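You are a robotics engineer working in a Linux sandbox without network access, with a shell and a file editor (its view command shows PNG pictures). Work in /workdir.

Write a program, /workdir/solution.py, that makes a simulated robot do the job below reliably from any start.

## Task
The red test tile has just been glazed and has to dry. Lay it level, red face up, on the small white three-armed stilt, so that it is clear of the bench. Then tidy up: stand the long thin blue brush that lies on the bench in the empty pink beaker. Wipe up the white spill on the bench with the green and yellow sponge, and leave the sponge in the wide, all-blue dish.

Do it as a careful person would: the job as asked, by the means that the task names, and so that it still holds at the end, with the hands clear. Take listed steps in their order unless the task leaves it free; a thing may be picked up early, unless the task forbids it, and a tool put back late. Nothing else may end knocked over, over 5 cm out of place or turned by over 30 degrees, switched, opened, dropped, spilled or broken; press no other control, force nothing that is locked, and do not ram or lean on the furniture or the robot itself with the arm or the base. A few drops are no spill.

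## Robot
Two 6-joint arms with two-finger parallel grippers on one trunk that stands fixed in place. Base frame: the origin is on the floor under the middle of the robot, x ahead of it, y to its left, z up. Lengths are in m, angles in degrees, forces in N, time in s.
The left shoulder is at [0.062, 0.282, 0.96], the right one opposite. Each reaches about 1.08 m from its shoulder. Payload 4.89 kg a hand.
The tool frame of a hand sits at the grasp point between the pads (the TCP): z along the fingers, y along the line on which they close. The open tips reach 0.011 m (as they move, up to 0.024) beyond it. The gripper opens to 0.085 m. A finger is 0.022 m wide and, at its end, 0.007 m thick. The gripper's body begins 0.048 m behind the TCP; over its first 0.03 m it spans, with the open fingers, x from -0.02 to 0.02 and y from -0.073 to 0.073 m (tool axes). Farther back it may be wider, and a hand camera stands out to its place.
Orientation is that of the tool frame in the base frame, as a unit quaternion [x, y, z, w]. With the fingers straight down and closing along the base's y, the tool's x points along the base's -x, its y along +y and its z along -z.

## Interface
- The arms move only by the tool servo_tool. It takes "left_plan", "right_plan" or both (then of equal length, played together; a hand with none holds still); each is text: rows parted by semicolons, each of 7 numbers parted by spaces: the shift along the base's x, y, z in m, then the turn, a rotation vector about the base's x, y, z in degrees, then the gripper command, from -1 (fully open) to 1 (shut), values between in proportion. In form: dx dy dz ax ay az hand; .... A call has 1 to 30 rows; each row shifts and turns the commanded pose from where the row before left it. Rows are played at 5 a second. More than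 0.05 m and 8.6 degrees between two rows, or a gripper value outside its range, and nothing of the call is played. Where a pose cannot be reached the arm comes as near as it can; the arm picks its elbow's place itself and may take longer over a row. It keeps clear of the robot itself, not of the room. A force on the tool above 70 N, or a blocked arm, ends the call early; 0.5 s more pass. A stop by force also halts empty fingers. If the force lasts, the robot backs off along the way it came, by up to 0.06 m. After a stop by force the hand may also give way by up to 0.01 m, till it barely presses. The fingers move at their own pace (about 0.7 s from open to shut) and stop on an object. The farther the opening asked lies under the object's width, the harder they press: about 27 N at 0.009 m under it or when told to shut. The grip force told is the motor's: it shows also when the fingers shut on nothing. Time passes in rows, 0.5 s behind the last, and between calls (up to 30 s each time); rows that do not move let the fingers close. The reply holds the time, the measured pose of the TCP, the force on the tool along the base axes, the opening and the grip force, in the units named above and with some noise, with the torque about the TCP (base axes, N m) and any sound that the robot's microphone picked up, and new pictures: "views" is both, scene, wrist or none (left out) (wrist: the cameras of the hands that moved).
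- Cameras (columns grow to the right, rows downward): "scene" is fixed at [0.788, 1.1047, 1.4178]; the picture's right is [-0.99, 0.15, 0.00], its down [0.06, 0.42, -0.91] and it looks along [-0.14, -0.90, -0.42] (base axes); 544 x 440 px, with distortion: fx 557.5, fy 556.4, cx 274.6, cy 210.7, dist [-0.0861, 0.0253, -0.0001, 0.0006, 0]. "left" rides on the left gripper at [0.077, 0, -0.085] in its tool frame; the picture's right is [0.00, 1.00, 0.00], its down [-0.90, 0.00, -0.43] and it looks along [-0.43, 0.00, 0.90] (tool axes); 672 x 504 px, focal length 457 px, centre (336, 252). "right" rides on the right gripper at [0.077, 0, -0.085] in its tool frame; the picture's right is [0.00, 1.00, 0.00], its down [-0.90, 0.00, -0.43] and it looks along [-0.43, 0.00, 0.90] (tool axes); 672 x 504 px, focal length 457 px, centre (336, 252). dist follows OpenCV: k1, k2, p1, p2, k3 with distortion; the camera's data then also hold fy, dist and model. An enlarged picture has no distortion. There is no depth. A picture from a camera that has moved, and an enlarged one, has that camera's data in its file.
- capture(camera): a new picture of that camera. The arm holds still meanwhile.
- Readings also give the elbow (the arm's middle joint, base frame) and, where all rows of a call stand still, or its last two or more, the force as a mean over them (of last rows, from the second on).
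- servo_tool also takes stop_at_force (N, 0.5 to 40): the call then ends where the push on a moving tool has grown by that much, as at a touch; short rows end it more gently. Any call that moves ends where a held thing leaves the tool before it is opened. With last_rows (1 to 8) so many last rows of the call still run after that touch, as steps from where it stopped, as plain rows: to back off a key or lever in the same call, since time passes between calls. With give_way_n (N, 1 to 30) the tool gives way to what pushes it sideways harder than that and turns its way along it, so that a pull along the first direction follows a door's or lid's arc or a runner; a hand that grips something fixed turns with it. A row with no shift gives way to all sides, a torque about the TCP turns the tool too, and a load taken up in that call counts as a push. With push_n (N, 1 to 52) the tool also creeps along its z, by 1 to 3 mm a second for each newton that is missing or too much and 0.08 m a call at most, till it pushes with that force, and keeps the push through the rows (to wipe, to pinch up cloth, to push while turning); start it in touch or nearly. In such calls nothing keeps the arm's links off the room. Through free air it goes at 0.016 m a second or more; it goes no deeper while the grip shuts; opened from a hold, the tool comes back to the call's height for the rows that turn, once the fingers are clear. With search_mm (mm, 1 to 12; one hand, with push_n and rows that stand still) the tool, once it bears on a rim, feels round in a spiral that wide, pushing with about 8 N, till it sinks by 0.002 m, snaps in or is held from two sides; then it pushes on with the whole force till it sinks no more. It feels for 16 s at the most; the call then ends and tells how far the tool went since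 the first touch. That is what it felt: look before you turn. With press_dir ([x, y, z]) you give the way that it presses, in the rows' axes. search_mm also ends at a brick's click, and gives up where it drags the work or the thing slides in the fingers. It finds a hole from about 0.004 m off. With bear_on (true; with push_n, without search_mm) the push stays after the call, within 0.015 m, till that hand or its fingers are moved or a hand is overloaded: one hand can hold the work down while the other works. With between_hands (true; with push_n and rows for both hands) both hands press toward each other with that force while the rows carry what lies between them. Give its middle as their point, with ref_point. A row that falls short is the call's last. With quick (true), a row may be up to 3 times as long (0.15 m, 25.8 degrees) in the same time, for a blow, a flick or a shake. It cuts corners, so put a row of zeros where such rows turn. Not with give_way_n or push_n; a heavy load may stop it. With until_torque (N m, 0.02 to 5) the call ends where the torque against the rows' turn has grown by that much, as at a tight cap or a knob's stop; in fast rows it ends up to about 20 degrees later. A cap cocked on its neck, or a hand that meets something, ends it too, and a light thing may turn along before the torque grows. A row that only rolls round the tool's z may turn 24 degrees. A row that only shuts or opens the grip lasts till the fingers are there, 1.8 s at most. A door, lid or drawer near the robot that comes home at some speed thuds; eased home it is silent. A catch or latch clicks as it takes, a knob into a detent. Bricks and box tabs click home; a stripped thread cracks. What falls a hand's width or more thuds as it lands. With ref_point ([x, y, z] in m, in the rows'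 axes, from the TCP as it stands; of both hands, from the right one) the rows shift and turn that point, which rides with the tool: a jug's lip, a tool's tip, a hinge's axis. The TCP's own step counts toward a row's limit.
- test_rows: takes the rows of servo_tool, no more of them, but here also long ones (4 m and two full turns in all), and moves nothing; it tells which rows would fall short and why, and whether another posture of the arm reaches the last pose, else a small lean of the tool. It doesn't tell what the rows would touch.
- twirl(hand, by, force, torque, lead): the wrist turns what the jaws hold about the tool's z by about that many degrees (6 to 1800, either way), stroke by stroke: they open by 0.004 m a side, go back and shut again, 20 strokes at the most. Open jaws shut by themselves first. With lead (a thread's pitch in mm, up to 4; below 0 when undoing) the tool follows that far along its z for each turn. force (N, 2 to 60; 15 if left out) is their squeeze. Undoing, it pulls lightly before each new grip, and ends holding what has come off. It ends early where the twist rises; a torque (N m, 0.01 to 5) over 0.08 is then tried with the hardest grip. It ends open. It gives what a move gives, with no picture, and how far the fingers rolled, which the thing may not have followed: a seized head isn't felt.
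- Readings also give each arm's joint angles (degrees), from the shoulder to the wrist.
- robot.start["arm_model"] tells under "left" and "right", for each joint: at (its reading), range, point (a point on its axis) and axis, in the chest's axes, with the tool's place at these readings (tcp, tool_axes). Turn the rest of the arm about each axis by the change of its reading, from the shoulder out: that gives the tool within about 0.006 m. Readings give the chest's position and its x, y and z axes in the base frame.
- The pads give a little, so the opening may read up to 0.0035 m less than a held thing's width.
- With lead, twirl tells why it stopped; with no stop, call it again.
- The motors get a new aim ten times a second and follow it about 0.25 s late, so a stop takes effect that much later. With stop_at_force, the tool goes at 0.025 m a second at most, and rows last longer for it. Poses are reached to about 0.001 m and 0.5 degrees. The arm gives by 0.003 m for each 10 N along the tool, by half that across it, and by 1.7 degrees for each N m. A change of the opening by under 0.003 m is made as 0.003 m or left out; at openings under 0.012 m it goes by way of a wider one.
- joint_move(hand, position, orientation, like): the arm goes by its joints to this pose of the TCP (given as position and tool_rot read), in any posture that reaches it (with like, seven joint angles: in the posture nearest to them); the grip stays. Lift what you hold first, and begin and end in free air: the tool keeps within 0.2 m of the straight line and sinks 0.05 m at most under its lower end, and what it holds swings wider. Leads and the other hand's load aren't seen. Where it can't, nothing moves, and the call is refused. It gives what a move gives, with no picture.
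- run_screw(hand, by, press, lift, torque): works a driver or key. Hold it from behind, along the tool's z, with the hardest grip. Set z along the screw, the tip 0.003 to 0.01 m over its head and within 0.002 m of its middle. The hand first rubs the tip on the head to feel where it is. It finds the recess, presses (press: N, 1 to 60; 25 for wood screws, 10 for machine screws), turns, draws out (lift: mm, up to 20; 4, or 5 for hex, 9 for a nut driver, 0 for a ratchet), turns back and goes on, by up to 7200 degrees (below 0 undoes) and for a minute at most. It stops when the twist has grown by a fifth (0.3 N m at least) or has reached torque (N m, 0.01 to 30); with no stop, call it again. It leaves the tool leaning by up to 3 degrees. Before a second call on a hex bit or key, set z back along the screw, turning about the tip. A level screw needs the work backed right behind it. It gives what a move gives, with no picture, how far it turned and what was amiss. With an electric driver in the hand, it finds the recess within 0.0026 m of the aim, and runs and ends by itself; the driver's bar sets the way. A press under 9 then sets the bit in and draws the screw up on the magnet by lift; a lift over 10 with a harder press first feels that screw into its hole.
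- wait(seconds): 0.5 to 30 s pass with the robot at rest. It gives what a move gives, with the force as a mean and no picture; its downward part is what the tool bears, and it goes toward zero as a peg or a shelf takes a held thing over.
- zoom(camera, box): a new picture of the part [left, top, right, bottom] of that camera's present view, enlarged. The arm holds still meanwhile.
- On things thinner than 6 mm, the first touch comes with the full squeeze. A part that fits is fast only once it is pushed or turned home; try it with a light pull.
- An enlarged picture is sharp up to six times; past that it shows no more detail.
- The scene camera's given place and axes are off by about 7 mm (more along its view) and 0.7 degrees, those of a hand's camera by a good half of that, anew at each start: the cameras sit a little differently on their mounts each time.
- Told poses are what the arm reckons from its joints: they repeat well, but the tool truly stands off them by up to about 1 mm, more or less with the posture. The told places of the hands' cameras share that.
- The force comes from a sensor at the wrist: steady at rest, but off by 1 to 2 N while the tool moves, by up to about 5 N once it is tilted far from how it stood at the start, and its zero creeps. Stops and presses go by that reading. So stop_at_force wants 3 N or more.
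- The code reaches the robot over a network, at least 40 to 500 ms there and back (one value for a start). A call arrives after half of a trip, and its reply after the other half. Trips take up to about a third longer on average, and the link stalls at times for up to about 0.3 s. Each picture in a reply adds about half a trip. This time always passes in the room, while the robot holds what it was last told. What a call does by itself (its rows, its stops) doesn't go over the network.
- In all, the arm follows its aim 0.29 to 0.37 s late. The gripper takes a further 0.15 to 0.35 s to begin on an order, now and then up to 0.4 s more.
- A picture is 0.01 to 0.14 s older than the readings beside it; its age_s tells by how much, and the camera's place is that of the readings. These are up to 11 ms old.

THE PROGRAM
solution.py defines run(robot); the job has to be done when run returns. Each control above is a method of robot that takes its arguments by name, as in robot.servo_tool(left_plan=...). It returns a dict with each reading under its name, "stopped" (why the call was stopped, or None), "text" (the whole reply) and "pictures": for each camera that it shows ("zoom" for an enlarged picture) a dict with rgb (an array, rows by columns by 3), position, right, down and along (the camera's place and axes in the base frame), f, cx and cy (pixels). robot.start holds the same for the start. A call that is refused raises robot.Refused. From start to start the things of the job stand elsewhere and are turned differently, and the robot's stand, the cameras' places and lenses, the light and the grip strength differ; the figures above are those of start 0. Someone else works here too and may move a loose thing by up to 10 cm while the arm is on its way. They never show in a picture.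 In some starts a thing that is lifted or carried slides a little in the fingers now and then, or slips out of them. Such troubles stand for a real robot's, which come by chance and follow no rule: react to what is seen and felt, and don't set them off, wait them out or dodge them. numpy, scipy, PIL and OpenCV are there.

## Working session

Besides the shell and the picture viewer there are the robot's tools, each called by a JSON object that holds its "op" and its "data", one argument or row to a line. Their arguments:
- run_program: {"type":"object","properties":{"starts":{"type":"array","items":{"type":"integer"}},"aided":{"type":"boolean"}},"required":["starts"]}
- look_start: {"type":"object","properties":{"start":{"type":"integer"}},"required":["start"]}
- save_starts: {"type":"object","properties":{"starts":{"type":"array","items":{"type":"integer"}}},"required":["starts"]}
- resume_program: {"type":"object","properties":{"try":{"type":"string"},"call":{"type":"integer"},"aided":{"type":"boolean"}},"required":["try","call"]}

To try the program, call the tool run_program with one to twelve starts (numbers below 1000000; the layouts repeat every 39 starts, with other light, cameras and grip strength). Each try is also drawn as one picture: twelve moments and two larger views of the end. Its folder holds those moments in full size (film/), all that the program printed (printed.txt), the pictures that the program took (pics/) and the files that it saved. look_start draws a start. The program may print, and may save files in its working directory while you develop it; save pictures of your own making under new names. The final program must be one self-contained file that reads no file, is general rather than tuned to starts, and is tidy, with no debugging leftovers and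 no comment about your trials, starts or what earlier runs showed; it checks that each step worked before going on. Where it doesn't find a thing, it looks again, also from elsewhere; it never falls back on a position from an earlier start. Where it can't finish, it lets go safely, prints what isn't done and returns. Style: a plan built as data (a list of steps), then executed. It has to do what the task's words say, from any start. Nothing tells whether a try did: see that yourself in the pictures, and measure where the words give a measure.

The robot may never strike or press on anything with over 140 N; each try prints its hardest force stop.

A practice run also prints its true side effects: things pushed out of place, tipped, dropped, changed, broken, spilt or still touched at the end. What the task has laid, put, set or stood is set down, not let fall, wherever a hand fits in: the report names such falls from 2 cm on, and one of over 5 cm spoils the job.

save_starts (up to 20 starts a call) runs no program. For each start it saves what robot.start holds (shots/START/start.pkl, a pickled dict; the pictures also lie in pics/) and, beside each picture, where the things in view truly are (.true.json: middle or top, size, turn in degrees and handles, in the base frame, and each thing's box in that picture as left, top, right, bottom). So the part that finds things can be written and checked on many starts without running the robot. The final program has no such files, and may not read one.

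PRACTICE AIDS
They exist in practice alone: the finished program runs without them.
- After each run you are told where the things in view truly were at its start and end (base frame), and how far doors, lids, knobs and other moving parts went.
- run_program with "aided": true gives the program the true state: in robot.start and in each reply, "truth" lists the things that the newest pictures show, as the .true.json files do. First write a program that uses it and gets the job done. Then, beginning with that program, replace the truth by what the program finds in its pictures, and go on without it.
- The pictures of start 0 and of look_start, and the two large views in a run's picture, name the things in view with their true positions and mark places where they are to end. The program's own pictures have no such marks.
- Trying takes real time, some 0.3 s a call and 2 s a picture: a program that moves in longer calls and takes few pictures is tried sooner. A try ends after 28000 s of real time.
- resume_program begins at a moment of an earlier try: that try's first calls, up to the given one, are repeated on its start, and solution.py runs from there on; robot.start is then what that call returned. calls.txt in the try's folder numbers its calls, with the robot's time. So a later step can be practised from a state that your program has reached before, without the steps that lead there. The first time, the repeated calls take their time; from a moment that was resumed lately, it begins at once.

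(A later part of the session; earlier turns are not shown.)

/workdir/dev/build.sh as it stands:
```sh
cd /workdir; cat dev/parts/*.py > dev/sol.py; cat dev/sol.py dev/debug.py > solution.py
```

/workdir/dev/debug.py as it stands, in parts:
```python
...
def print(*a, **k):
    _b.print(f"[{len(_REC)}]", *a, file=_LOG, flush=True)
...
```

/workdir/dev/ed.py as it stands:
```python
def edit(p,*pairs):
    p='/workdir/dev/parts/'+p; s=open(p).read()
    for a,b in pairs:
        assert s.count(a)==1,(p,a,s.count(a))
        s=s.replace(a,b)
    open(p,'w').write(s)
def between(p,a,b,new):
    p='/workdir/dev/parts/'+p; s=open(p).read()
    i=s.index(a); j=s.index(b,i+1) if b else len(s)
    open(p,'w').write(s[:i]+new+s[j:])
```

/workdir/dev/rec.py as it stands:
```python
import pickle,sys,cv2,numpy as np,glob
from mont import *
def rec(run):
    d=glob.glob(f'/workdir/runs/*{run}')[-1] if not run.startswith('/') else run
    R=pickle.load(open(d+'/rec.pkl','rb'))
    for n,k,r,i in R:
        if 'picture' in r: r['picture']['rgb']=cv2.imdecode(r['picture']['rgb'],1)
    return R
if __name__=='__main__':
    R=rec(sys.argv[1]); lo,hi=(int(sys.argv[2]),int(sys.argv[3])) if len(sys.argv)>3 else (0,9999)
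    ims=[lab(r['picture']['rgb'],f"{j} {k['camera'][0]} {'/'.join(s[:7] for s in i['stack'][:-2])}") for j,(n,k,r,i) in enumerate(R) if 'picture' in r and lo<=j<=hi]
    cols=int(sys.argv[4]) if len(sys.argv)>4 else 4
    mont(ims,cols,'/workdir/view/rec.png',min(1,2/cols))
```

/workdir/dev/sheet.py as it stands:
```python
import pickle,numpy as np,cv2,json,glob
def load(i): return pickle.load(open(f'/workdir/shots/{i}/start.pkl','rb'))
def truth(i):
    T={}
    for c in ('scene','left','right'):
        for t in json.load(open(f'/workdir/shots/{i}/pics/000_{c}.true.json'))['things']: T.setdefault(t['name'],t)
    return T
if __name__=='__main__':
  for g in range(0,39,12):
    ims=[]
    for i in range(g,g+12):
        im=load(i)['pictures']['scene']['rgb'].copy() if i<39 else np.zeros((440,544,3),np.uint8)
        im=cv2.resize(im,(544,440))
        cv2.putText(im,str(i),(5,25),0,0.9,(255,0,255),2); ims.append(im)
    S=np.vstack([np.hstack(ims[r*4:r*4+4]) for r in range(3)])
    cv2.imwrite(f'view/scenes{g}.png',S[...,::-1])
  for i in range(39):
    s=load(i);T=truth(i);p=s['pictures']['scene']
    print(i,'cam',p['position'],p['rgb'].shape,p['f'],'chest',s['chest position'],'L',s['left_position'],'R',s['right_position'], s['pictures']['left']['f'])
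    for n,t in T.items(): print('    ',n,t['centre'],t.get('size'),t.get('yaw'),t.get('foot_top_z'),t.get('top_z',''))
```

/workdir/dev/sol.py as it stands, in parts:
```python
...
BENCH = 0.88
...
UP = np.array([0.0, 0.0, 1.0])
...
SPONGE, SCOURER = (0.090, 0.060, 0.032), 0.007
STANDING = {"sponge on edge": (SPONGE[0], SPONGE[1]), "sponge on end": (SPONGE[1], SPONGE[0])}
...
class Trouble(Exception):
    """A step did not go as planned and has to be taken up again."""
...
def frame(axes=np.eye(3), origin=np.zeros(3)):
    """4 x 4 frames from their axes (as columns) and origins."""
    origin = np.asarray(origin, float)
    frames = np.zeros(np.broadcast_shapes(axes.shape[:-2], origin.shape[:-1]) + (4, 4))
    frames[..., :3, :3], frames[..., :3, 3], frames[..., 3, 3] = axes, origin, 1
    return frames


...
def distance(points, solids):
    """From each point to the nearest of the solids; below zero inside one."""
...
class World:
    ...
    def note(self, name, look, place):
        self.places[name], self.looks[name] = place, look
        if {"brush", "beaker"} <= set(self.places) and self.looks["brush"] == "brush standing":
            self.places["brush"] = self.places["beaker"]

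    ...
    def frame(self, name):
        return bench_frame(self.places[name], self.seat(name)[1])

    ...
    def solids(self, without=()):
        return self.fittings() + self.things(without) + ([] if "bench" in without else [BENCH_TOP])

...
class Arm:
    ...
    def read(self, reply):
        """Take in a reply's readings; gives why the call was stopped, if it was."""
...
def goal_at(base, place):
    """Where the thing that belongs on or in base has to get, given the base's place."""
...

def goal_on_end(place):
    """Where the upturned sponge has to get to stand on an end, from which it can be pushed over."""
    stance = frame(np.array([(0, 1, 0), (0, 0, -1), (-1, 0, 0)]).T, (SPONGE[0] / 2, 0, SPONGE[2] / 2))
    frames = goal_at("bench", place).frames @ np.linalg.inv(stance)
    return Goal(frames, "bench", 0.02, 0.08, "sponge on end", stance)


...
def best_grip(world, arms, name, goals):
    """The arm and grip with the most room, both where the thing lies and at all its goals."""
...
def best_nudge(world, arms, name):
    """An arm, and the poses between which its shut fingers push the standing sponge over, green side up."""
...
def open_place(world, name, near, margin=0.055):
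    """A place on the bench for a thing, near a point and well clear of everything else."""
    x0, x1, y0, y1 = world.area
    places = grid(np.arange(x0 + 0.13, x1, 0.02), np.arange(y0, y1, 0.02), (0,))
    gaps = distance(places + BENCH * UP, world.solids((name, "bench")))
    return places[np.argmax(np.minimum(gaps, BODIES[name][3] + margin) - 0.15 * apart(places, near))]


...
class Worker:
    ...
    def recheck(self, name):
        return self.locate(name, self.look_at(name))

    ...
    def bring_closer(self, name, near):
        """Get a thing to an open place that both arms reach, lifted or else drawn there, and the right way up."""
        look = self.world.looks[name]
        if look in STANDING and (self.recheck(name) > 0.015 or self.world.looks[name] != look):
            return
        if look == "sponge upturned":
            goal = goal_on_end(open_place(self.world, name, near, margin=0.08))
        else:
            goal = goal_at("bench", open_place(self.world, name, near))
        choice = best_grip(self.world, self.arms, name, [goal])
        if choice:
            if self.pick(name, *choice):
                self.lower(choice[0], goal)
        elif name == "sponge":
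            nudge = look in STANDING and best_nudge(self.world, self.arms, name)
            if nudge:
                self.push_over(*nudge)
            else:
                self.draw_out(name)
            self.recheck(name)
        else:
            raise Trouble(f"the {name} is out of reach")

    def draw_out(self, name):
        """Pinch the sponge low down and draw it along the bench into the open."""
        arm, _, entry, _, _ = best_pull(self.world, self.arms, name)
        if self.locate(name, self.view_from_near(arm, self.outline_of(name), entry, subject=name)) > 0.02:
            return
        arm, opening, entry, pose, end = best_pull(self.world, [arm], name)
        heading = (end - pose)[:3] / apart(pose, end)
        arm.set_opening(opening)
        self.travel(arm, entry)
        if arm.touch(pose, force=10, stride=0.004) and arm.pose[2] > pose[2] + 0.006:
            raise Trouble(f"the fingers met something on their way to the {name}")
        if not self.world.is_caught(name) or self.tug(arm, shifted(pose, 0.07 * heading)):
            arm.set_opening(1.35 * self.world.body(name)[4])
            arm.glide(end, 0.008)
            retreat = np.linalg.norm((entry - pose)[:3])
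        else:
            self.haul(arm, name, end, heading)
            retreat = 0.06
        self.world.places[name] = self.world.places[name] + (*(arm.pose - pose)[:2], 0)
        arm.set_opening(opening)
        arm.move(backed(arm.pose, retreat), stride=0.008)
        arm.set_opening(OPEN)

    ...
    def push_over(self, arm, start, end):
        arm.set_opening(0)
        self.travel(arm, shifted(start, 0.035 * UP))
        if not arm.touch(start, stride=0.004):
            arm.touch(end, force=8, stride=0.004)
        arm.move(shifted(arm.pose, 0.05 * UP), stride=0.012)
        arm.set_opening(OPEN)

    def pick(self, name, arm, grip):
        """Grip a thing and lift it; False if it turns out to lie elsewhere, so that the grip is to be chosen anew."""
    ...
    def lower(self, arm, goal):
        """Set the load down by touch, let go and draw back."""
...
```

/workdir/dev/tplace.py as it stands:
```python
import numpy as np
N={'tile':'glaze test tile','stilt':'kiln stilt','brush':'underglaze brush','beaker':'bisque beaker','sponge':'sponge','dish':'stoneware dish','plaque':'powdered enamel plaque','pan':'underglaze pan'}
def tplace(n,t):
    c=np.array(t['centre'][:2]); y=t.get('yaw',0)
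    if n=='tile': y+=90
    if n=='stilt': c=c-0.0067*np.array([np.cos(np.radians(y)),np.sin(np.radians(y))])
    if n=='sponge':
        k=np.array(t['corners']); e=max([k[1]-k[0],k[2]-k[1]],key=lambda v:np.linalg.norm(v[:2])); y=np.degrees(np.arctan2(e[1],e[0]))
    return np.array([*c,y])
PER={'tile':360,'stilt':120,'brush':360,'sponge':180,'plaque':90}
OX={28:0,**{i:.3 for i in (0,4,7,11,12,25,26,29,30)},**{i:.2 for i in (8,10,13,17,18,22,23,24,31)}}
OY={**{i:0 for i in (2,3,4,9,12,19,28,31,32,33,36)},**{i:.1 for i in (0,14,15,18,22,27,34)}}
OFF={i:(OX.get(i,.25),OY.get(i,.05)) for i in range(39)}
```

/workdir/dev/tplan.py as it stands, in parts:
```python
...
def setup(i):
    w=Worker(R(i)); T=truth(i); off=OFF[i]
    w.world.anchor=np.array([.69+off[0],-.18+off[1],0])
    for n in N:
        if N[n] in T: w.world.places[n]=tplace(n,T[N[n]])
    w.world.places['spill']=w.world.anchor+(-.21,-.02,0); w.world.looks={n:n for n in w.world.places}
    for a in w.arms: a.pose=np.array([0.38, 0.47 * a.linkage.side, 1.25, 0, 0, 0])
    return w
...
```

```bash
cd /workdir/dev; cat > tend.py <<'E'
from tplan import *
rng=np.random.default_rng(1)
def multi(places):
    g=[goal_on_end(p) for p in places]; g[0].frames=np.vstack([x.frames for x in g]); return g[0]
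n=[0,0,0,0]
for i in range(0,39):
    w=setup(i); W=w.world
    W.places['tile']=W.places['stilt']; W.note('brush','brush standing',W.places['beaker'])
    out=f'{i:2d}'
    for k in range(2):
        while True:
            p=W.anchor+(rng.uniform(-.3,-.06),rng.uniform(-.2,.25),rng.uniform(0,180))
            if distance(p[None]*(1,1,0)+BENCH*UP,W.solids(('sponge','bench','spill')))[0]>.06: break
        W.note('sponge','sponge upturned',p)
        near=(0.6,W.places['dish'][1]/3)
        t=time.time()
        c=best_grip(W,w.arms,'sponge',[goal_on_end(open_place(W,'sponge',near,margin=.08))])
        ps=[open_place(W,'sponge',(x,y),margin=.08) for x,y in ((.6,-.2),(.6,0),(.6,.2),(.8,0))]
        c2=best_grip(W,w.arms,'sponge',[multi(ps)])
        n[0]+=1;n[1]+=bool(c);n[2]+=bool(c2)
        if not c or not c2: out+=f' | {p.round(2)} {bool(c)} {bool(c2)} {np.round(ps,2)[:,:2].tolist()} {time.time()-t:.0f}s'
    if len(out)>3: print(out)
print(n)
E
timeout 550 python3 tend.py
```

```text
 4 | [ 8.8000e-01 -1.0000e-01  1.6511e+02] False False [[0.7, -0.36], [0.84, 0.0], [0.7, 0.34], [0.84, 0.0]] 0s
 9 | [8.4000e-01 2.0000e-02 1.1886e+02] False False [[0.65, -0.36], [0.79, -0.02], [0.79, 0.04], [0.81, 0.0]] 0s
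12 | [ 9.0000e-01 -1.0000e-01  1.4585e+02] False False [[0.7, -0.36], [0.7, 0.16], [0.7, 0.2], [0.86, 0.06]] 0s
15 | [7.8000e-01 1.0000e-01 1.3077e+02] False False [[0.65, -0.26], [0.75, 0.08], [0.75, 0.12], [0.81, 0.06]] 0s
17 | [8.200e-01 2.000e-02 1.424e+02] False False [[0.76, 0.03], [0.74, 0.07], [0.74, 0.09], [0.76, 0.03]] 0s
18 | [ 7.7000e-01 -1.0000e-02  1.6518e+02] False False [[0.66, 0.08], [0.64, 0.08], [0.7, 0.24], [0.76, 0.06]] 0s
21 | [ 8.4000e-01 -1.5000e-01  1.7544e+02] False False [[0.65, -0.31], [0.65, 0.01], [0.77, 0.23], [0.81, 0.01]] 0s
25 | [  0.93  -0.21 152.83] False False [[0.7, -0.31], [0.7, 0.03], [0.7, 0.19], [0.8, 0.03]] 0s
26 | [8.4000e-01 3.0000e-02 1.1346e+02] False False [[0.7, -0.31], [0.7, 0.03], [0.7, 0.19], [0.8, 0.03]] 0s
32 | [  0.77  -0.18 172.31] False True [[0.65, -0.04], [0.65, 0.0], [0.65, 0.02], [0.79, 0.0]] 1s
33 | [ 8.7000e-01 -2.0000e-02  1.2089e+02] False False [[0.65, -0.36], [0.65, 0.0], [0.67, 0.02], [0.79, 0.0]] 0s
[78, 67, 68, 0]
```

```bash
cd /workdir/dev; cat > /tmp/e.py <<'E'
from ed import *
edit('50_choose.py',('''def goal_on_end(place):
    """Where the upturned sponge has to get to stand on an end, from which it can be pushed over."""
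    stance = frame(np.array([(0, 1, 0), (0, 0, -1), (-1, 0, 0)]).T, (SPONGE[0] / 2, 0, SPONGE[2] / 2))
''','''def goal_on_end(place, end):
    """Where the upturned sponge has to get to stand on one end (1 or -1), from which it can be pushed over."""
    stance = frame(np.array([(0, end, 0), (0, 0, -1), (-end, 0, 0)]).T, (end * SPONGE[0] / 2, 0, SPONGE[2] / 2))
'''))
between('60_worker.py','''        if look == "sponge upturned":
            goal = goal_on_end''','''    def draw_out''','''        if look == "sponge upturned":
            goals = [goal_on_end(open_place(self.world, name, near, margin=0.08), end) for end in (1, -1)]
        else:
            goals = [goal_at("bench", open_place(self.world, name, near))]
        for goal in goals:
            choice = best_grip(self.world, self.arms, name, [goal])
            if choice:
                if self.pick(name, *choice):
                    self.lower(choice[0], goal)
                return
        if name != "sponge":
            raise Trouble(f"the {name} is out of reach")
        nudge = look in STANDING and best_nudge(self.world, self.arms, name)
        if nudge:
            self.push_over(*nudge)
        else:
            self.draw_out(name)
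        self.recheck(name)

''')
E
cat ed.py; PYTHONPATH=. python3 /tmp/e.py; cd ..; sh dev/build.sh; grep -n "def bring_closer" -A32 dev/sol.py; cd dev
python3 - <<'E'
import re
s=open('tend.py').read()
s=s.replace("[goal_on_end(open_place(W,'sponge',near,margin=.08))]","[goal_on_end(open_place(W,'sponge',near,margin=.08),1)]").replace("c2=best_grip(W,w.arms,'sponge',[multi(ps)])","c2=c or best_grip(W,w.arms,'sponge',[goal_on_end(open_place(W,'sponge',near,margin=.08),-1)])")
s+="\nfor e in (1,-1): print(np.linalg.det(goal_on_end(np.zeros(3),e).stance))\n"
open('tend.py','w').write(s)
E
timeout 550 python3 tend.py
```

```text
def edit(p,*pairs):
    p='/workdir/dev/parts/'+p; s=open(p).read()
    for a,b in pairs:
        assert s.count(a)==1,(p,a,s.count(a))
        s=s.replace(a,b)
    open(p,'w').write(s)
def between(p,a,b,new):
    p='/workdir/dev/parts/'+p; s=open(p).read()
    i=s.index(a); j=s.index(b,i+1) if b else len(s)
    open(p,'w').write(s[:i]+new+s[j:])
1386:    def bring_closer(self, name, near):
1387-        """Get a thing to an open place that both arms reach, lifted or else drawn there, and the right way up."""
1388-        look = self.world.looks[name]
1389-        if look in STANDING and (self.recheck(name) > 0.015 or self.world.looks[name] != look):
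1390-            return
1391-        if look == "sponge upturned":
1392-            goals = [goal_on_end(open_place(self.world, name, near, margin=0.08), end) for end in (1, -1)]
1393-        else:
1394-            goals = [goal_at("bench", open_place(self.world, name, near))]
1395-        for goal in goals:
1396-            choice = best_grip(self.world, self.arms, name, [goal])
1397-            if choice:
1398-                if self.pick(name, *choice):
1399-                    self.lower(choice[0], goal)
1400-                return
1401-        if name != "sponge":
1402-            raise Trouble(f"the {name} is out of reach")
1403-        nudge = look in STANDING and best_nudge(self.world, self.arms, name)
1404-        if nudge:
1405-            self.push_over(*nudge)
1406-        else:
1407-            self.draw_out(name)
1408-        self.recheck(name)
1409-
1410-    def draw_out(self, name):
1411-        """Pinch the sponge low down and draw it along the bench into the open."""
1412-        arm, _, entry, _, _ = best_pull(self.world, self.arms, name)
1413-        if self.locate(name, self.view_from_near(arm, self.outline_of(name), entry, subject=name)) > 0.02:
1414-            return
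1415-        arm, opening, entry, pose, end = best_pull(self.world, [arm], name)
1416-        heading = (end - pose)[:3] / apart(pose, end)
1417-        arm.set_opening(opening)
1418-        self.travel(arm, entry)
 4 | [ 8.8000e-01 -1.0000e-01  1.6511e+02] False True [[0.7, -0.36], [0.84, 0.0], [0.7, 0.34], [0.84, 0.0]] 0s
 9 | [8.4000e-01 2.0000e-02 1.1886e+02] False False [[0.65, -0.36], [0.79, -0.02], [0.79, 0.04], [0.81, 0.0]] 0s
12 | [ 9.0000e-01 -1.0000e-01  1.4585e+02] False True [[0.7, -0.36], [0.7, 0.16], [0.7, 0.2], [0.86, 0.06]] 0s
15 | [7.8000e-01 1.0000e-01 1.3077e+02] False True [[0.65, -0.26], [0.75, 0.08], [0.75, 0.12], [0.81, 0.06]] 0s
17 | [8.200e-01 2.000e-02 1.424e+02] False True [[0.76, 0.03], [0.74, 0.07], [0.74, 0.09], [0.76, 0.03]] 0s
18 | [ 7.7000e-01 -1.0000e-02  1.6518e+02] False True [[0.66, 0.08], [0.64, 0.08], [0.7, 0.24], [0.76, 0.06]] 0s
21 | [ 8.4000e-01 -1.5000e-01  1.7544e+02] False True [[0.65, -0.31], [0.65, 0.01], [0.77, 0.23], [0.81, 0.01]] 0s
25 | [  0.93  -0.21 152.83] False True [[0.7, -0.31], [0.7, 0.03], [0.7, 0.19], [0.8, 0.03]] 0s
26 | [8.4000e-01 3.0000e-02 1.1346e+02] False True [[0.7, -0.31], [0.7, 0.03], [0.7, 0.19], [0.8, 0.03]] 0s
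32 | [  0.77  -0.18 172.31] False True [[0.65, -0.04], [0.65, 0.0], [0.65, 0.02], [0.79, 0.0]] 0s
33 | [ 8.7000e-01 -2.0000e-02  1.2089e+02] False True [[0.65, -0.36], [0.65, 0.0], [0.67, 0.02], [0.79, 0.0]] 0s
[78, 67, 77, 0]
1.0
1.0
```

```bash
cd /workdir; cat dev/parts/40_arm.py; wc -l dev/sol.py; awk 'length>120' dev/sol.py | wc -l
```

```text
# ---------------------------------------------------------------- moving an arm

@dataclass
class Load:
    """A held thing: its frame in the tool's, and the opening read when it was gripped."""
    name: str
    frame: np.ndarray
    width: float
    lost: bool = False


class Arm:
    def __init__(self, robot, name):
        self.robot, self.name = robot, name
        self.linkage = Linkage(1 if name == "left" else -1)
        self.opening, self.load, self.mount_error = OPEN, None, np.zeros(3)
        self.read(robot.start)

    def read(self, reply):
        """Take in a reply's readings; gives why the call was stopped, if it was."""
        axes = Rotation.from_quat(reply[f"{self.name}_tool_rot"]).as_matrix()
        self.frame = frame(axes, reply[f"{self.name}_position"])
        self.pose = self.linkage.poses(self.frame)
        self.width = reply[f"{self.name}_grip_width"]
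        self.squeeze = reply[f"{self.name}_finger_force"]
        self.drag = np.hypot(*reply[f"{self.name}_contact_force"][:2])
        self.clock = reply["clock"]
        if self.load and "left the tool" in (reply["stopped"] or ""):
            self.load.lost = True
        return reply["stopped"]

    @property
    def front(self):
        return front_balls(self.width, self.load)

    @property
    def holding(self):
        if self.load is None or self.load.lost:
            return False
        return self.squeeze > 1.5 if self.load.name == "sponge" else self.width > max(self.load.width - 0.004, 0.003)

    def play(self, poses, **options):
        frames = hand_frame(np.vstack([self.pose, poses]))
        turns = Rotation.from_matrix(frames[1:, :3, :3] @ np.swapaxes(frames[:-1, :3, :3], 1, 2))
        rows = np.column_stack([np.diff(frames[:, :3, 3], axis=0), turns.as_rotvec(degrees=True),
                                np.full(len(poses), 1 - 2 * self.opening / OPEN)])
        plan = ";".join(" ".join(f"{value:.5f}" for value in row) for row in rows)
        try:
            return self.read(self.robot.servo_tool(**{f"{self.name}_plan": plan}, **options))
        except self.robot.Refused as refusal:
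            raise Trouble(f"a move was refused ({refusal})") from refusal

    def glide(self, goal, stride, **options):
        """Go straight to a pose by so much a row; gives why the arm stopped, if it did."""
        for _ in range(20):
            way = np.abs(goal - self.pose)
            count = int(max(np.linalg.norm(way[:3]) / stride, way[3:].sum() / min(250 * stride, 8))) + 1
            stopped = self.play(line(self.pose, goal, count + 1)[1:31], **options)
            if stopped or count <= 30:
                return stopped
        return "it makes no headway"

    def move(self, goal, stride=None, **options):
        for _ in range(2):
            stopped = self.glide(goal, stride or (0.022 if self.load else 0.04), **options)
            if stopped:
                break
            if travel_cost(self.pose, goal) < 0.015:
                return
        raise Trouble(f"the {self.name} hand did not get to its pose ({stopped or 'it fell short'})")

    def touch(self, goal, force=4, stride=0.0015):
        """Creep toward a pose till the hand meets something; tells whether it did."""
        stopped = self.glide(goal, stride, stop_at_force=force)
        if stopped and "force" not in stopped:
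            raise Trouble(f"the {self.name} hand was stopped ({stopped})")
        return bool(stopped)

    def set_opening(self, opening):
        if opening != self.opening:
            self.opening = opening
            self.play([self.pose] * 3)

    def settle(self):
        self.read(self.robot.wait(seconds=0.5))

    def check_load(self):
        self.settle()
        if not self.holding:
            raise Trouble(f"the {self.load.name} has slipped out")

    def picture(self):
        self.settle()
        return self.robot.capture(camera=self.name)["pictures"][self.name]

    def view(self):
        return View(self.picture(), self.frame[:3, :3] @ self.mount_error, moved_balls(self.frame, self.front))


def front_balls(opening, load=None):
    """Balls that fill the fingers and what they hold, in the tool frame."""
    carried = [moved_balls(load.frame, LOAD_BALLS[load.name])] if load else []
    return np.vstack([finger_balls(opening), *carried])


1684 dev/sol.py
0
```

{"op": "run_program", "data": {
  "starts": [424,394,399,402,403,414,426,396,408,417,418,390]
}}

```text
start 424: the program ran to its end; ended at 470 s after 224 calls; force stops 0; side effects: none; picture: runs/031_start424/film.png
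truly, at the start (base frame, m): glaze test tile middle [0.727, 0.097, 0.884], turned 0.0 degrees; kiln stilt middle [0.595, 0.195, 0.884], turned 107.0 degrees; underglaze brush middle [0.839, 0.273, 0.884], turned 29.0 degrees; bisque beaker middle [0.685, 0.446, 0.932], turned 165.0 degrees; sponge middle [0.791, -0.021, 0.896]; stoneware dish middle [0.848, -0.346, 0.895], turned -94.0 degrees; powdered enamel plaque middle [0.687, 0.23, 0.882], turned -80.0 degrees
truly, at the end (base frame, m): glaze test tile middle [0.595, 0.187, 0.892], turned -76.0 degrees; kiln stilt middle [0.595, 0.195, 0.884], turned 107.0 degrees; underglaze brush middle [0.677, 0.421, 0.972], turned -108.0 degrees; bisque beaker middle [0.685, 0.446, 0.932], turned 165.0 degrees; sponge middle [0.847, -0.344, 0.907]; stoneware dish middle [0.848, -0.346, 0.895], turned -94.0 degrees; clay slug middle [0.63, -0.5, 0.902], turned -90.0 degrees
truly, parts that move: clay extruder ram slides from 0 (shut) to 75 (open) mm: -0 at the start, -0 to -0 on the way, -0 at the end; clay extruder lever turns from 0 (shut) to 70 (open) degrees: -0 at the start, -0 to -0 on the way, -0 at the end; clay bench stamps drawer slides from 0 (shut) to 317 (open) mm: 0 at the start, 0 to 0 on the way, 0 at the end; tile press lever turns from 0 (shut) to 70 (open) degrees: -0 at the start, -0 to -0 on the way, -0 at the end; tile press ram slides from 0 (shut) to 60 (open) mm: -0 at the start, -0 to -0 on the way, -0 at the end; pug mill lid turns from 0 (shut) to 100 (open) degrees: -0 at the start, -0 to -0 on the way, -0 at the end; banding wheel top turns from 0 (shut) to 360 (open) degrees: -0 at the start, -0 to -0 on the way, -0 at the end; pug mill power switch turns from 0 (shut) to 50 (open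) degrees: -0 at the start, -0 to -0 on the way, -0 at the end

start 394: the program ran to its end; ended at 354 s after 174 calls; force stops 0; side effects: none; picture: runs/031_start394/film.png
truly, at the start (base frame, m): glaze test tile middle [0.749, -0.075, 0.884], turned 127.0 degrees; kiln stilt middle [0.681, 0.021, 0.884], turned -27.0 degrees; underglaze brush middle [0.887, 0.161, 0.884], turned -162.0 degrees; bisque beaker middle [0.919, 0.459, 0.932], turned -156.0 degrees; sponge middle [0.903, -0.106, 0.896]; stoneware dish middle [0.918, -0.302, 0.895], turned 94.0 degrees
truly, at the end (base frame, m): glaze test tile middle [0.673, 0.025, 0.892], turned 120.0 degrees; kiln stilt middle [0.681, 0.021, 0.884], turned -26.0 degrees; underglaze brush middle [0.929, 0.483, 0.972], turned 71.0 degrees; bisque beaker middle [0.919, 0.459, 0.932], turned -156.0 degrees; sponge middle [0.918, -0.303, 0.907]; stoneware dish middle [0.918, -0.302, 0.895], turned 94.0 degrees
truly, parts that move: clay extruder ram slides from 0 (shut) to 75 (open) mm: -0 at the start, -0 to -0 on the way, -0 at the end; clay bench stamps drawer slides from 0 (shut) to 317 (open) mm: 0 at the start, 0 to 0 on the way, 0 at the end; clay extruder lever turns from 0 (shut) to 70 (open) degrees: -0 at the start, -0 to -0 on the way, -0 at the end; tile press lever turns from 0 (shut) to 70 (open) degrees: -0 at the start, -0 to -0 on the way, -0 at the end; tile press ram slides from 0 (shut) to 60 (open) mm: -0 at the start, -0 to -0 on the way, -0 at the end; pug mill lid turns from 0 (shut) to 100 (open) degrees: -0 at the start, -0 to -0 on the way, -0 at the end; clay bench cloths drawer slides from 0 (shut) to 317 (open) mm: 0 at the start, 0 to 0 on the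 way, 0 at the end; banding wheel top turns from 0 (shut) to 360 (open) degrees: -0 at the start, -0 to -0 on the way, -0 at the end

start 399: the program ran to its end; ended at 276 s after 176 calls; force stops 0; side effects: none; picture: runs/031_start399/film.png
truly, at the start (base frame, m): glaze test tile middle [0.587, -0.109, 0.884], turned 137.0 degrees; kiln stilt middle [0.636, 0.024, 0.884], turned 90.0 degrees; underglaze brush middle [0.783, 0.13, 0.884], turned 66.0 degrees; bisque beaker middle [0.726, 0.394, 0.932], turned 89.0 degrees; sponge middle [0.829, -0.097, 0.896]; stoneware dish middle [0.85, -0.418, 0.895], turned -150.0 degrees; underglaze pan middle [0.706, -0.38, 0.89], turned -90.0 degrees
truly, at the end (base frame, m): glaze test tile middle [0.638, 0.017, 0.892], turned 120.0 degrees; underglaze brush middle [0.751, 0.399, 0.973], turned 18.0 degrees; bisque beaker middle [0.726, 0.394, 0.932], turned 89.0 degrees; sponge middle [0.853, -0.419, 0.907]; stoneware dish middle [0.85, -0.418, 0.895], turned -150.0 degrees; clay slug middle [0.63, -0.55, 0.902], turned -90.0 degrees
truly, parts that move: clay extruder ram slides from 0 (shut) to 75 (open) mm: -0 at the start, -0 to -0 on the way, -0 at the end; clay extruder lever turns from 0 (shut) to 70 (open) degrees: -0 at the start, -0 to -0 on the way, -0 at the end; clay bench stamps drawer slides from 0 (shut) to 317 (open) mm: 0 at the start, 0 to 0 on the way, 0 at the end; tile press lever turns from 0 (shut) to 70 (open) degrees: -0 at the start, -0 to -0 on the way, -0 at the end; tile press ram slides from 0 (shut) to 60 (open) mm: -0 at the start, -0 to -0 on the way, -0 at the end; pug mill lid turns from 0 (shut) to 100 (open) degrees: -0 at the start,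 -0 to -0 on the way, -0 at the end; clay bench cloths drawer slides from 0 (shut) to 317 (open) mm: 0 at the start, 0 to 0 on the way, 0 at the end; banding wheel top turns from 0 (shut) to 360 (open) degrees: -0 at the start, -0 to -0 on the way, -0 at the end

start 402: the program ran to its end; ended at 350 s after 238 calls; force stops 0; side effects: none; picture: runs/031_start402/film.png
truly, at the start (base frame, m): glaze test tile middle [0.785, -0.08, 0.884], turned -7.0 degrees; kiln stilt middle [0.701, -0.01, 0.884], turned 169.0 degrees; underglaze brush middle [0.97, 0.139, 0.884], turned -92.0 degrees; bisque beaker middle [0.809, 0.404, 0.932], turned 95.0 degrees; sponge middle [0.86, 0.078, 0.896]; stoneware dish middle [0.878, -0.417, 0.895], turned -71.0 degrees
truly, at the end (base frame, m): glaze test tile middle [0.707, -0.011, 0.892], turned -15.0 degrees; underglaze brush middle [0.81, 0.378, 0.972], turned -90.0 degrees; bisque beaker middle [0.809, 0.404, 0.932], turned 95.0 degrees; sponge middle [0.877, -0.417, 0.907]; stoneware dish middle [0.878, -0.417, 0.895], turned -71.0 degrees
truly, parts that move: clay extruder ram slides from 0 (shut) to 75 (open) mm: -0 at the start, -0 to -0 on the way, -0 at the end; clay bench stamps drawer slides from 0 (shut) to 317 (open) mm: 0 at the start, 0 to 0 on the way, 0 at the end; clay extruder lever turns from 0 (shut) to 70 (open) degrees: -0 at the start, -0 to -0 on the way, -0 at the end; tile press lever turns from 0 (shut) to 70 (open) degrees: -0 at the start, -0 to -0 on the way, -0 at the end; tile press ram slides from 0 (shut) to 60 (open) mm: -0 at the start, -0 to -0 on the way, -0 at the end; clay bench cloths drawer slides from 0 (shut) to 317 (open) mm: 0 at the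 start, 0 to 0 on the way, 0 at the end; banding wheel top turns from 0 (shut) to 360 (open) degrees: -0 at the start, -0 to -0 on the way, -0 at the end; pug mill lid turns from 0 (shut) to 100 (open) degrees: -0 at the start, -0 to -0 on the way, -0 at the end

start 403: the program ran to its end; ended at 281 s after 182 calls; force stops 0; side effects: none; picture: runs/031_start403/film.png
truly, at the start (base frame, m): glaze test tile middle [0.72, -0.049, 0.884], turned 175.0 degrees; kiln stilt middle [0.561, -0.008, 0.884], turned -44.0 degrees; underglaze brush middle [0.673, 0.069, 0.884], turned 178.0 degrees; bisque beaker middle [0.762, 0.247, 0.932], turned 20.0 degrees; sponge middle [0.909, 0.0, 0.896]; stoneware dish middle [0.792, -0.37, 0.895], turned -90.0 degrees; underglaze pan middle [0.662, -0.33, 0.89], turned -90.0 degrees; clay slug middle [0.58, -0.5, 0.902], turned -90.0 degrees; powdered enamel plaque middle [0.632, 0.23, 0.882], turned -80.0 degrees; clay scrap middle [0.65, -0.6, 0.907], turned -90.0 degrees; clay extruder lever middle [0.951, -0.172, 1.328], turned to -0.0 degrees (shut 0.0, open 70.0)
truly, at the end (base frame, m): glaze test tile middle [0.556, -0.001, 0.892], turned 165.0 degrees; kiln stilt middle [0.561, -0.008, 0.884], turned -44.0 degrees; underglaze brush middle [0.77, 0.271, 0.973], turned 73.0 degrees; bisque beaker middle [0.762, 0.247, 0.932], turned 19.0 degrees; sponge middle [0.793, -0.373, 0.907]; stoneware dish middle [0.792, -0.37, 0.895], turned -90.0 degrees; clay slug middle [0.58, -0.5, 0.902], turned -90.0 degrees
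truly, parts that move: clay extruder lever turns from 0 (shut) to 70 (open) degrees: -0 at the start, -0 to -0 on the way, -0 at the end; clay extruder ram slides from 0 (shut) to 75 (open) mm: -0 at the start, -0 to -0 on the way, -0 at the end; tile press lever turns from 0 (shut) to 70 (open) degrees: -0 at the start, -0 to -0 on the way, -0 at the end; clay bench stamps drawer slides from 0 (shut) to 317 (open) mm: 0 at the start, 0 to 0 on the way, 0 at the end; tile press ram slides from 0 (shut) to 60 (open) mm: -0 at the start, -0 to -0 on the way, -0 at the end; pug mill lid turns from 0 (shut) to 100 (open) degrees: -0 at the start, -0 to -0 on the way, -0 at the end; banding wheel top turns from 0 (shut) to 360 (open) degrees: -0 at the start, -0 to -0 on the way, -0 at the end; clay bench cloths drawer slides from 0 (shut) to 317 (open) mm: 0 at the start, 0 to 0 on the way, 0 at the end

start 414: the program ran to its end; ended at 312 s after 172 calls; force stops 0; side effects: none; picture: runs/031_start414/film.png
truly, at the start (base frame, m): glaze test tile middle [0.773, 0.111, 0.884], turned 40.0 degrees; kiln stilt middle [0.56, 0.059, 0.884], turned -144.0 degrees; underglaze brush middle [0.699, 0.085, 0.884], turned 90.0 degrees; bisque beaker middle [0.68, 0.401, 0.932], turned -29.0 degrees; sponge middle [0.819, -0.018, 0.896]; stoneware dish middle [0.767, -0.461, 0.895], turned 5.0 degrees
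truly, at the end (base frame, m): glaze test tile middle [0.566, 0.064, 0.892], turned 45.0 degrees; underglaze brush middle [0.672, 0.377, 0.973], turned -105.0 degrees; bisque beaker middle [0.68, 0.401, 0.932], turned -29.0 degrees; sponge middle [0.769, -0.461, 0.907]; stoneware dish middle [0.767, -0.461, 0.895], turned 5.0 degrees; clay slug middle [0.58, -0.5, 0.902], turned -90.0 degrees
truly, parts that move: clay extruder ram slides from 0 (shut) to 75 (open) mm: -0 at the start, -0 to -0 on the way, -0 at the end; clay extruder lever turns from 0 (shut) to 70 (open) degrees: -0 at the start, -0 to -0 on the way, -0 at the end; tile press lever turns from 0 (shut) to 70 (open) degrees: -0 at the start, -0 to -0 on the way, -0 at the end; clay bench stamps drawer slides from 0 (shut) to 317 (open) mm: 0 at the start, 0 to 0 on the way, 0 at the end; tile press ram slides from 0 (shut) to 60 (open) mm: -0 at the start, -0 to -0 on the way, -0 at the end; pug mill lid turns from 0 (shut) to 100 (open) degrees: -0 at the start, -0 to -0 on the way, -0 at the end; banding wheel top turns from 0 (shut) to 360 (open) degrees: -0 at the start, -0 to -0 on the way, -0 at the end; clay bench cloths drawer slides from 0 (shut) to 317 (open) mm: 0 at the start, 0 to 0 on the way, 0 at the end

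start 426: the program ran to its end; ended at 319 s after 177 calls; force stops 0; side effects: none; picture: runs/031_start426/film.png
truly, at the start (base frame, m): glaze test tile middle [0.691, -0.077, 0.884], turned 47.0 degrees; kiln stilt middle [0.778, 0.04, 0.884], turned -127.0 degrees; underglaze brush middle [0.851, -0.075, 0.884], turned 79.0 degrees; bisque beaker middle [0.666, 0.36, 0.932], turned 131.0 degrees; sponge middle [0.883, 0.099, 0.896]; stoneware dish middle [0.844, -0.412, 0.895], turned 61.0 degrees
truly, at the end (base frame, m): glaze test tile middle [0.781, 0.046, 0.892], turned 45.0 degrees; kiln stilt middle [0.778, 0.04, 0.884], turned -127.0 degrees; underglaze brush middle [0.67, 0.386, 0.973], turned 74.0 degrees; bisque beaker middle [0.666, 0.36, 0.932], turned 131.0 degrees; sponge middle [0.848, -0.412, 0.907]; stoneware dish middle [0.844, -0.412, 0.895], turned 61.0 degrees; clay slug middle [0.63, -0.55, 0.902], turned -90.0 degrees
truly, parts that move: clay extruder ram slides from 0 (shut) to 75 (open) mm: -0 at the start, -0 to -0 on the way, -0 at the end; clay extruder lever turns from 0 (shut) to 70 (open) degrees: -0 at the start, -0 to -0 on the way, -0 at the end; tile press lever turns from 0 (shut) to 70 (open) degrees: -0 at the start, -0 to -0 on the way, -0 at the end; clay bench stamps drawer slides from 0 (shut) to 317 (open) mm: 0 at the start, 0 to 0 on the way, 0 at the end; tile press ram slides from 0 (shut) to 60 (open) mm: -0 at the start, -0 to -0 on the way, -0 at the end; pug mill lid turns from 0 (shut) to 100 (open) degrees: -0 at the start, -0 to -0 on the way, -0 at the end; clay bench cloths drawer slides from 0 (shut) to 317 (open) mm: 0 at the start, 0 to 0 on the way, 0 at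 the end; banding wheel top turns from 0 (shut) to 360 (open) degrees: -0 at the start, -0 to -0 on the way, -0 at the end

start 396: the program ran to its end; ended at 308 s after 176 calls; force stops 0; side effects: none; picture: runs/031_start396/film.png
truly, at the start (base frame, m): glaze test tile middle [0.646, -0.005, 0.884], turned -108.0 degrees; kiln stilt middle [0.773, 0.149, 0.884], turned -58.0 degrees; underglaze brush middle [0.869, 0.083, 0.884], turned 85.0 degrees; bisque beaker middle [0.77, 0.503, 0.932], turned -99.0 degrees; sponge middle [0.969, 0.009, 0.896]; stoneware dish middle [0.887, -0.28, 0.895], turned -164.0 degrees; powdered enamel plaque middle [0.697, 0.23, 0.882], turned -80.0 degrees
truly, at the end (base frame, m): glaze test tile middle [0.769, 0.156, 0.892], turned -90.0 degrees; kiln stilt middle [0.773, 0.149, 0.884], turned -58.0 degrees; underglaze brush middle [0.791, 0.518, 0.972], turned 38.0 degrees; bisque beaker middle [0.77, 0.503, 0.932], turned -99.0 degrees; sponge middle [0.887, -0.281, 0.907]; stoneware dish middle [0.887, -0.28, 0.895], turned -164.0 degrees; clay slug middle [0.63, -0.5, 0.902], turned -90.0 degrees
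truly, parts that move: clay extruder ram slides from 0 (shut) to 75 (open) mm: -0 at the start, -0 to -0 on the way, -0 at the end; clay extruder lever turns from 0 (shut) to 70 (open) degrees: -0 at the start, -0 to -0 on the way, -0 at the end; clay bench stamps drawer slides from 0 (shut) to 317 (open) mm: 0 at the start, 0 to 0 on the way, 0 at the end; tile press lever turns from 0 (shut) to 70 (open) degrees: -0 at the start, -0 to -0 on the way, -0 at the end; tile press ram slides from 0 (shut) to 60 (open) mm: -0 at the start, -0 to -0 on the way, -0 at the end; banding wheel top turns from 0 (shut) to 360 (open) degrees: -0 at the start, -0 to -0 on the way, -0 at the end; clay bench sponges drawer slides from 0 (shut) to 317 (open) mm: 0 at the start, 0 to 0 on the way, 0 at the end; clay bench cloths drawer slides from 0 (shut) to 317 (open) mm: 0 at the start, 0 to 0 on the way, 0 at the end

start 408: the program ran to its end; ended at 386 s after 226 calls; force stops 0; side effects: none; picture: runs/031_start408/film.png
truly, at the start (base frame, m): glaze test tile middle [0.624, 0.006, 0.884], turned 135.0 degrees; kiln stilt middle [0.545, 0.201, 0.884], turned 30.0 degrees; underglaze brush middle [0.764, 0.17, 0.884], turned 123.0 degrees; bisque beaker middle [0.616, 0.498, 0.932], turned 90.0 degrees; sponge middle [0.93, 0.055, 0.896]; stoneware dish middle [0.8, -0.34, 0.895], turned -7.0 degrees; powdered enamel plaque middle [0.616, 0.28, 0.882], turned -80.0 degrees
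truly, at the end (base frame, m): glaze test tile middle [0.538, 0.196, 0.892], turned 135.0 degrees; kiln stilt middle [0.545, 0.201, 0.884], turned 30.0 degrees; underglaze brush middle [0.597, 0.516, 0.973], turned 148.0 degrees; bisque beaker middle [0.616, 0.498, 0.932], turned 90.0 degrees; sponge middle [0.802, -0.338, 0.907]; stoneware dish middle [0.8, -0.34, 0.895], turned -7.0 degrees; clay slug middle [0.58, -0.45, 0.902], turned -90.0 degrees; clay scrap middle [0.65, -0.55, 0.907], turned -90.0 degrees
truly, parts that move: clay extruder ram slides from 0 (shut) to 75 (open) mm: -0 at the start, -0 to -0 on the way, -0 at the end; clay extruder lever turns from 0 (shut) to 70 (open) degrees: -0 at the start, -0 to -0 on the way, -0 at the end; tile press lever turns from 0 (shut) to 70 (open) degrees: -0 at the start, -0 to -0 on the way, -0 at the end; clay bench stamps drawer slides from 0 (shut) to 317 (open) mm: 0 at the start, 0 to 0 on the way, 0 at the end; tile press ram slides from 0 (shut) to 60 (open) mm: -0 at the start, -0 to -0 on the way, -0 at the end; pug mill lid turns from 0 (shut) to 100 (open) degrees: -0 at the start, -0 to -0 on the way, -0 at the end; banding wheel top turns from 0 (shut) to 360 (open) degrees: -0 at the start, -0 to -0 on the way, -0 at the end; clay bench cloths drawer slides from 0 (shut) to 317 (open) mm: 0 at the start, 0 to 0 on the way, 0 at the end

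start 417: the program ran to its end; ended at 460 s after 297 calls; force stops 0; side effects: none; picture: runs/031_start417/film.png
truly, at the start (base frame, m): glaze test tile middle [0.659, 0.106, 0.884], turned 66.0 degrees; kiln stilt middle [0.806, 0.301, 0.884], turned -178.0 degrees; underglaze brush middle [0.916, 0.269, 0.884], turned 75.0 degrees; bisque beaker middle [0.727, 0.402, 0.932], turned 58.0 degrees; sponge middle [1.027, 0.073, 0.896]; stoneware dish middle [0.834, -0.326, 0.895], turned -89.0 degrees; powdered enamel plaque middle [0.689, 0.28, 0.882], turned -80.0 degrees
truly, at the end (base frame, m): glaze test tile middle [0.813, 0.301, 0.892], turned 150.0 degrees; kiln stilt middle [0.806, 0.301, 0.884], turned -178.0 degrees; underglaze brush middle [0.794, 0.39, 0.973], turned -89.0 degrees; bisque beaker middle [0.789, 0.416, 0.932], turned 57.0 degrees; sponge middle [0.837, -0.327, 0.907]; stoneware dish middle [0.834, -0.326, 0.895], turned -89.0 degrees; clay slug middle [0.63, -0.45, 0.902], turned -90.0 degrees
truly, parts that move: clay extruder ram slides from 0 (shut) to 75 (open) mm: -0 at the start, -0 to -0 on the way, -0 at the end; clay extruder lever turns from 0 (shut) to 70 (open) degrees: -0 at the start, -0 to -0 on the way, -0 at the end; clay bench stamps drawer slides from 0 (shut) to 317 (open) mm: 0 at the start, 0 to 0 on the way, 0 at the end; tile press lever turns from 0 (shut) to 70 (open) degrees: -0 at the start, -0 to -0 on the way, -0 at the end; tile press ram slides from 0 (shut) to 60 (open) mm: -0 at the start, -0 to -0 on the way, -0 at the end; banding wheel top turns from 0 (shut) to 360 (open) degrees: -0 at the start, -0 to -0 on the way, -0 at the end; clay bench cloths drawer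 slides from 0 (shut) to 317 (open) mm: 0 at the start, 0 to 0 on the way, 0 at the end; clay bench tools drawer slides from 0 (shut) to 317 (open) mm: 0 at the start, 0 to 0 on the way, 0 at the end

start 418: the program ran to its end; ended at 516 s after 294 calls; force stops 0; side effects: none; picture: runs/031_start418/film.png
truly, at the start (base frame, m): glaze test tile middle [0.415, -0.012, 0.884], turned -159.0 degrees; kiln stilt middle [0.344, 0.071, 0.884], turned 77.0 degrees; underglaze brush middle [0.548, 0.124, 0.884], turned 69.0 degrees; bisque beaker middle [0.452, 0.448, 0.932], turned 86.0 degrees; sponge middle [0.852, -0.023, 0.896]; stoneware dish middle [0.62, -0.34, 0.895], turned 5.0 degrees; tile press lever middle [0.743, 0.058, 1.233], turned to -0.0 degrees (shut 0.0, open 70.0); clay extruder ram middle [0.76, -0.18, 1.156], slid to -0.0 (shut 0.0, open 0.075); clay extruder lever middle [0.751, -0.222, 1.328], turned to -0.0 degrees (shut 0.0, open 70.0); powdered enamel plaque middle [0.45, 0.18, 0.882], turned -80.0 degrees; tile press ram middle [0.765, 0.1, 1.009], slid to -0.0 (shut 0.0, open 0.06); underglaze pan middle [0.48, -0.38, 0.89], turned -90.0 degrees
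truly, at the end (base frame, m): glaze test tile middle [0.341, 0.066, 0.892], turned -136.0 degrees; kiln stilt middle [0.344, 0.071, 0.884], turned 77.0 degrees; underglaze brush middle [0.447, 0.472, 0.974], turned 93.0 degrees; bisque beaker middle [0.452, 0.448, 0.932], turned 86.0 degrees; sponge middle [0.627, -0.338, 0.907]; stoneware dish middle [0.62, -0.34, 0.895], turned 4.0 degrees; clay slug middle [0.38, -0.55, 0.902], turned -90.0 degrees; underglaze pan middle [0.48, -0.38, 0.89], turned -90.0 degrees; clay scrap middle [0.45, -0.65, 0.907], turned -90.0 degrees; stoneware clay lump middle [0.45, 0.7, 0.934]; terracotta clay lump middle [0.6, 0.68, 0.934]
truly, parts that move: tile press lever turns from 0 (shut) to 70 (open) degrees: -0 at the start, -0 to -0 on the way, -0 at the end; clay extruder ram slides from 0 (shut) to 75 (open) mm: -0 at the start, -0 to -0 on the way, -0 at the end; clay extruder lever turns from 0 (shut) to 70 (open) degrees: -0 at the start, -0 to -0 on the way, -0 at the end; tile press ram slides from 0 (shut) to 60 (open) mm: -0 at the start, -0 to -0 on the way, 0 at the end; pug mill lid turns from 0 (shut) to 100 (open) degrees: -0 at the start, -0 to -0 on the way, -0 at the end; banding wheel top turns from 0 (shut) to 360 (open) degrees: -0 at the start, -0 to -0 on the way, -0 at the end

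start 390: the program ran to its end; ended at 348 s after 195 calls; force stops 0; side effects: none; picture: runs/031_start390/film.png
truly, at the start (base frame, m): glaze test tile middle [0.669, 0.079, 0.884], turned -122.0 degrees; kiln stilt middle [0.834, 0.019, 0.884], turned 128.0 degrees; underglaze brush middle [0.853, 0.349, 0.884], turned -7.0 degrees; bisque beaker middle [0.732, 0.555, 0.932], turned -137.0 degrees; sponge middle [0.947, 0.136, 0.897]; stoneware dish middle [0.89, -0.378, 0.895], turned -172.0 degrees; powdered enamel plaque middle [0.714, 0.28, 0.882], turned -80.0 degrees
truly, at the end (base frame, m): glaze test tile middle [0.837, 0.013, 0.892], turned -134.0 degrees; kiln stilt middle [0.834, 0.019, 0.884], turned 128.0 degrees; underglaze brush middle [0.757, 0.55, 0.974], turned -14.0 degrees; bisque beaker middle [0.732, 0.555, 0.932], turned -137.0 degrees; sponge middle [0.889, -0.376, 0.907]; stoneware dish middle [0.89, -0.378, 0.895], turned -172.0 degrees
truly, parts that move: clay extruder ram slides from 0 (shut) to 75 (open) mm: -0 at the start, -0 to -0 on the way, -0 at the end; clay bench stamps drawer slides from 0 (shut) to 317 (open) mm: 0 at the start, 0 to 0 on the way, 0 at the end; clay extruder lever turns from 0 (shut) to 70 (open) degrees: -0 at the start, -0 to -0 on the way, -0 at the end; tile press lever turns from 0 (shut) to 70 (open) degrees: -0 at the start, -0 to -0 on the way, -0 at the end; tile press ram slides from 0 (shut) to 60 (open) mm: -0 at the start, -0 to -0 on the way, -0 at the end; banding wheel top turns from 0 (shut) to 360 (open) degrees: -0 at the start, -0 to -0 on the way, -0 at the end; clay bench sponges drawer slides from 0 (shut) to 317 (open) mm: 0 at the start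, 0 to 0 on the way, 0 at the end; clay bench cloths drawer slides from 0 (shut) to 317 (open) mm: 0 at the start, 0 to 0 on the way, 0 at the end
```

```bash
cd /workdir; for d in runs/031_*; do echo "== $d"; grep -v "pick \[.*True" $d/log.txt | cut -c1-170; done; cat dev/multi.py | head -30; ls runs/031_start417/film
```

```text
== runs/031_start390
[139] tug [] True
[147] bring_closer ['sponge']   [-0.277, 0.212, 144.25]
[195] calls 195 pics 33 real 1382 cpu 33 clock [347.8]
== runs/031_start394
[174] calls 174 pics 29 real 1386 cpu 24 clock [353.3]
== runs/031_start396
[127] pick ['sponge'] False
[176] calls 176 pics 31 real 1187 cpu 27 clock [307.7]
== runs/031_start399
[176] calls 176 pics 29 real 1059 cpu 24 clock [275.6]
== runs/031_start402
[118] bring_closer ['brush']   [-0.127, 0.26, 1.5]
[238] calls 238 pics 34 real 1313 cpu 37 clock [349.8]
== runs/031_start403
[138] pick ['sponge'] False
[182] calls 182 pics 29 real 1266 cpu 27 clock [281.4]
== runs/031_start408
[52] pick ['tile'] False
[100] STOPPED stopped in row 2 (left hand): the held thing left the tool; the commanded pose is now the measured one ['carry_out', 'attempt', 'put', 'view_from_near', 'vi
[100] Trouble: the left hand did not get to its pose (stopped in row 2 (left hand): the held thing left the tool; the commanded pose is now the measured one).
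[178] bring_closer ['sponge']   [-0.234, 0.137, 110.25]
[226] calls 226 pics 38 real 1455 cpu 37 clock [386.1]
== runs/031_start414
[172] calls 172 pics 29 real 1138 cpu 29 clock [312.3]
== runs/031_start417
[63] Trouble: the beaker has been moved.
[207] tug [] False
[211] STOPPED stopped in row 16 (left hand): the held thing left the tool; the commanded pose is now the measured one ['carry_out', 'attempt', 'wipe', 'hold', 'g', 'bring
[215] haul ['sponge'] 
[224] bring_closer ['sponge']  on end [-0.157, 0.098, 323.25]
[227] bring_closer ['sponge']   [-0.054, 0.197, 142.75]
[249] bring_closer ['sponge']   [-0.29, 0.1, 134.845]
[297] calls 297 pics 39 real 1712 cpu 44 clock [459.9]
== runs/031_start418
[131] tug [] False
[134] STOPPED stopped in row 30 (left hand): the held thing left the tool; the commanded pose is now the measured one ['carry_out', 'attempt', 'wipe', 'hold', 'g', 'bring
[138] haul ['sponge'] 
[147] bring_closer ['sponge']  upturned [0.078, 0.166, 158.5]
[160] bring_closer ['sponge']  upturned [-0.106, 0.101, 152.5]
[182] bring_closer ['sponge']  on end [-0.13, 0.119, -30.029]
[191] push_over [] 
[194] bring_closer ['sponge']   [-0.162, 0.074, 58.25]
[262] push_over [] 
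[265] bring_closer ['sponge']   [-0.184, -0.065, 38.75]
[294] calls 294 pics 49 real 1983 cpu 52 clock [516.1]
== runs/031_start424
[95] STOPPED stopped in row 8 (left hand): the held thing left the tool; the commanded pose is now the measured one ['carry_out', 'attempt', 'put', 'view_from_near', 'vie
[95] Trouble: the left hand did not get to its pose (stopped in row 8 (left hand): the held thing left the tool; the commanded pose is now the measured one).
[108] pick ['brush'] False
[122] pick ['brush'] False
[224] calls 224 pics 36 real 1580 cpu 35 clock [470.2]
== runs/031_start426
[57] pick ['tile'] False
[177] calls 177 pics 31 real 1251 cpu 28 clock [319.0]
import sys
from rec import *
ims=[]
for spec in sys.argv[2:]:
    run,*r=spec.split(':'); lo,hi=map(int,r) if r else (0,9999)
    R=rec(run)
    ims+=[lab(cv2.resize(r['picture']['rgb'],(672,504)),f"{run[-7:]} {j} {k['camera'][0]} {'/'.join(s[:7] for s in i['stack'][2:-2])}") for j,(n,k,r,i) in enumerate(R) if 'picture' in r and lo<=j<=hi]
cols=int(sys.argv[1]); mont(ims,cols,'/workdir/view/rec.png',min(1,2/cols))
00_0s.png
01_23s.png
02_51s.png
03_79s.png
04_100s.png
05_129s.png
06_153s.png
07_192s.png
08_242s.png
09_303s.png
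10_379s.png
11_460s.png
```

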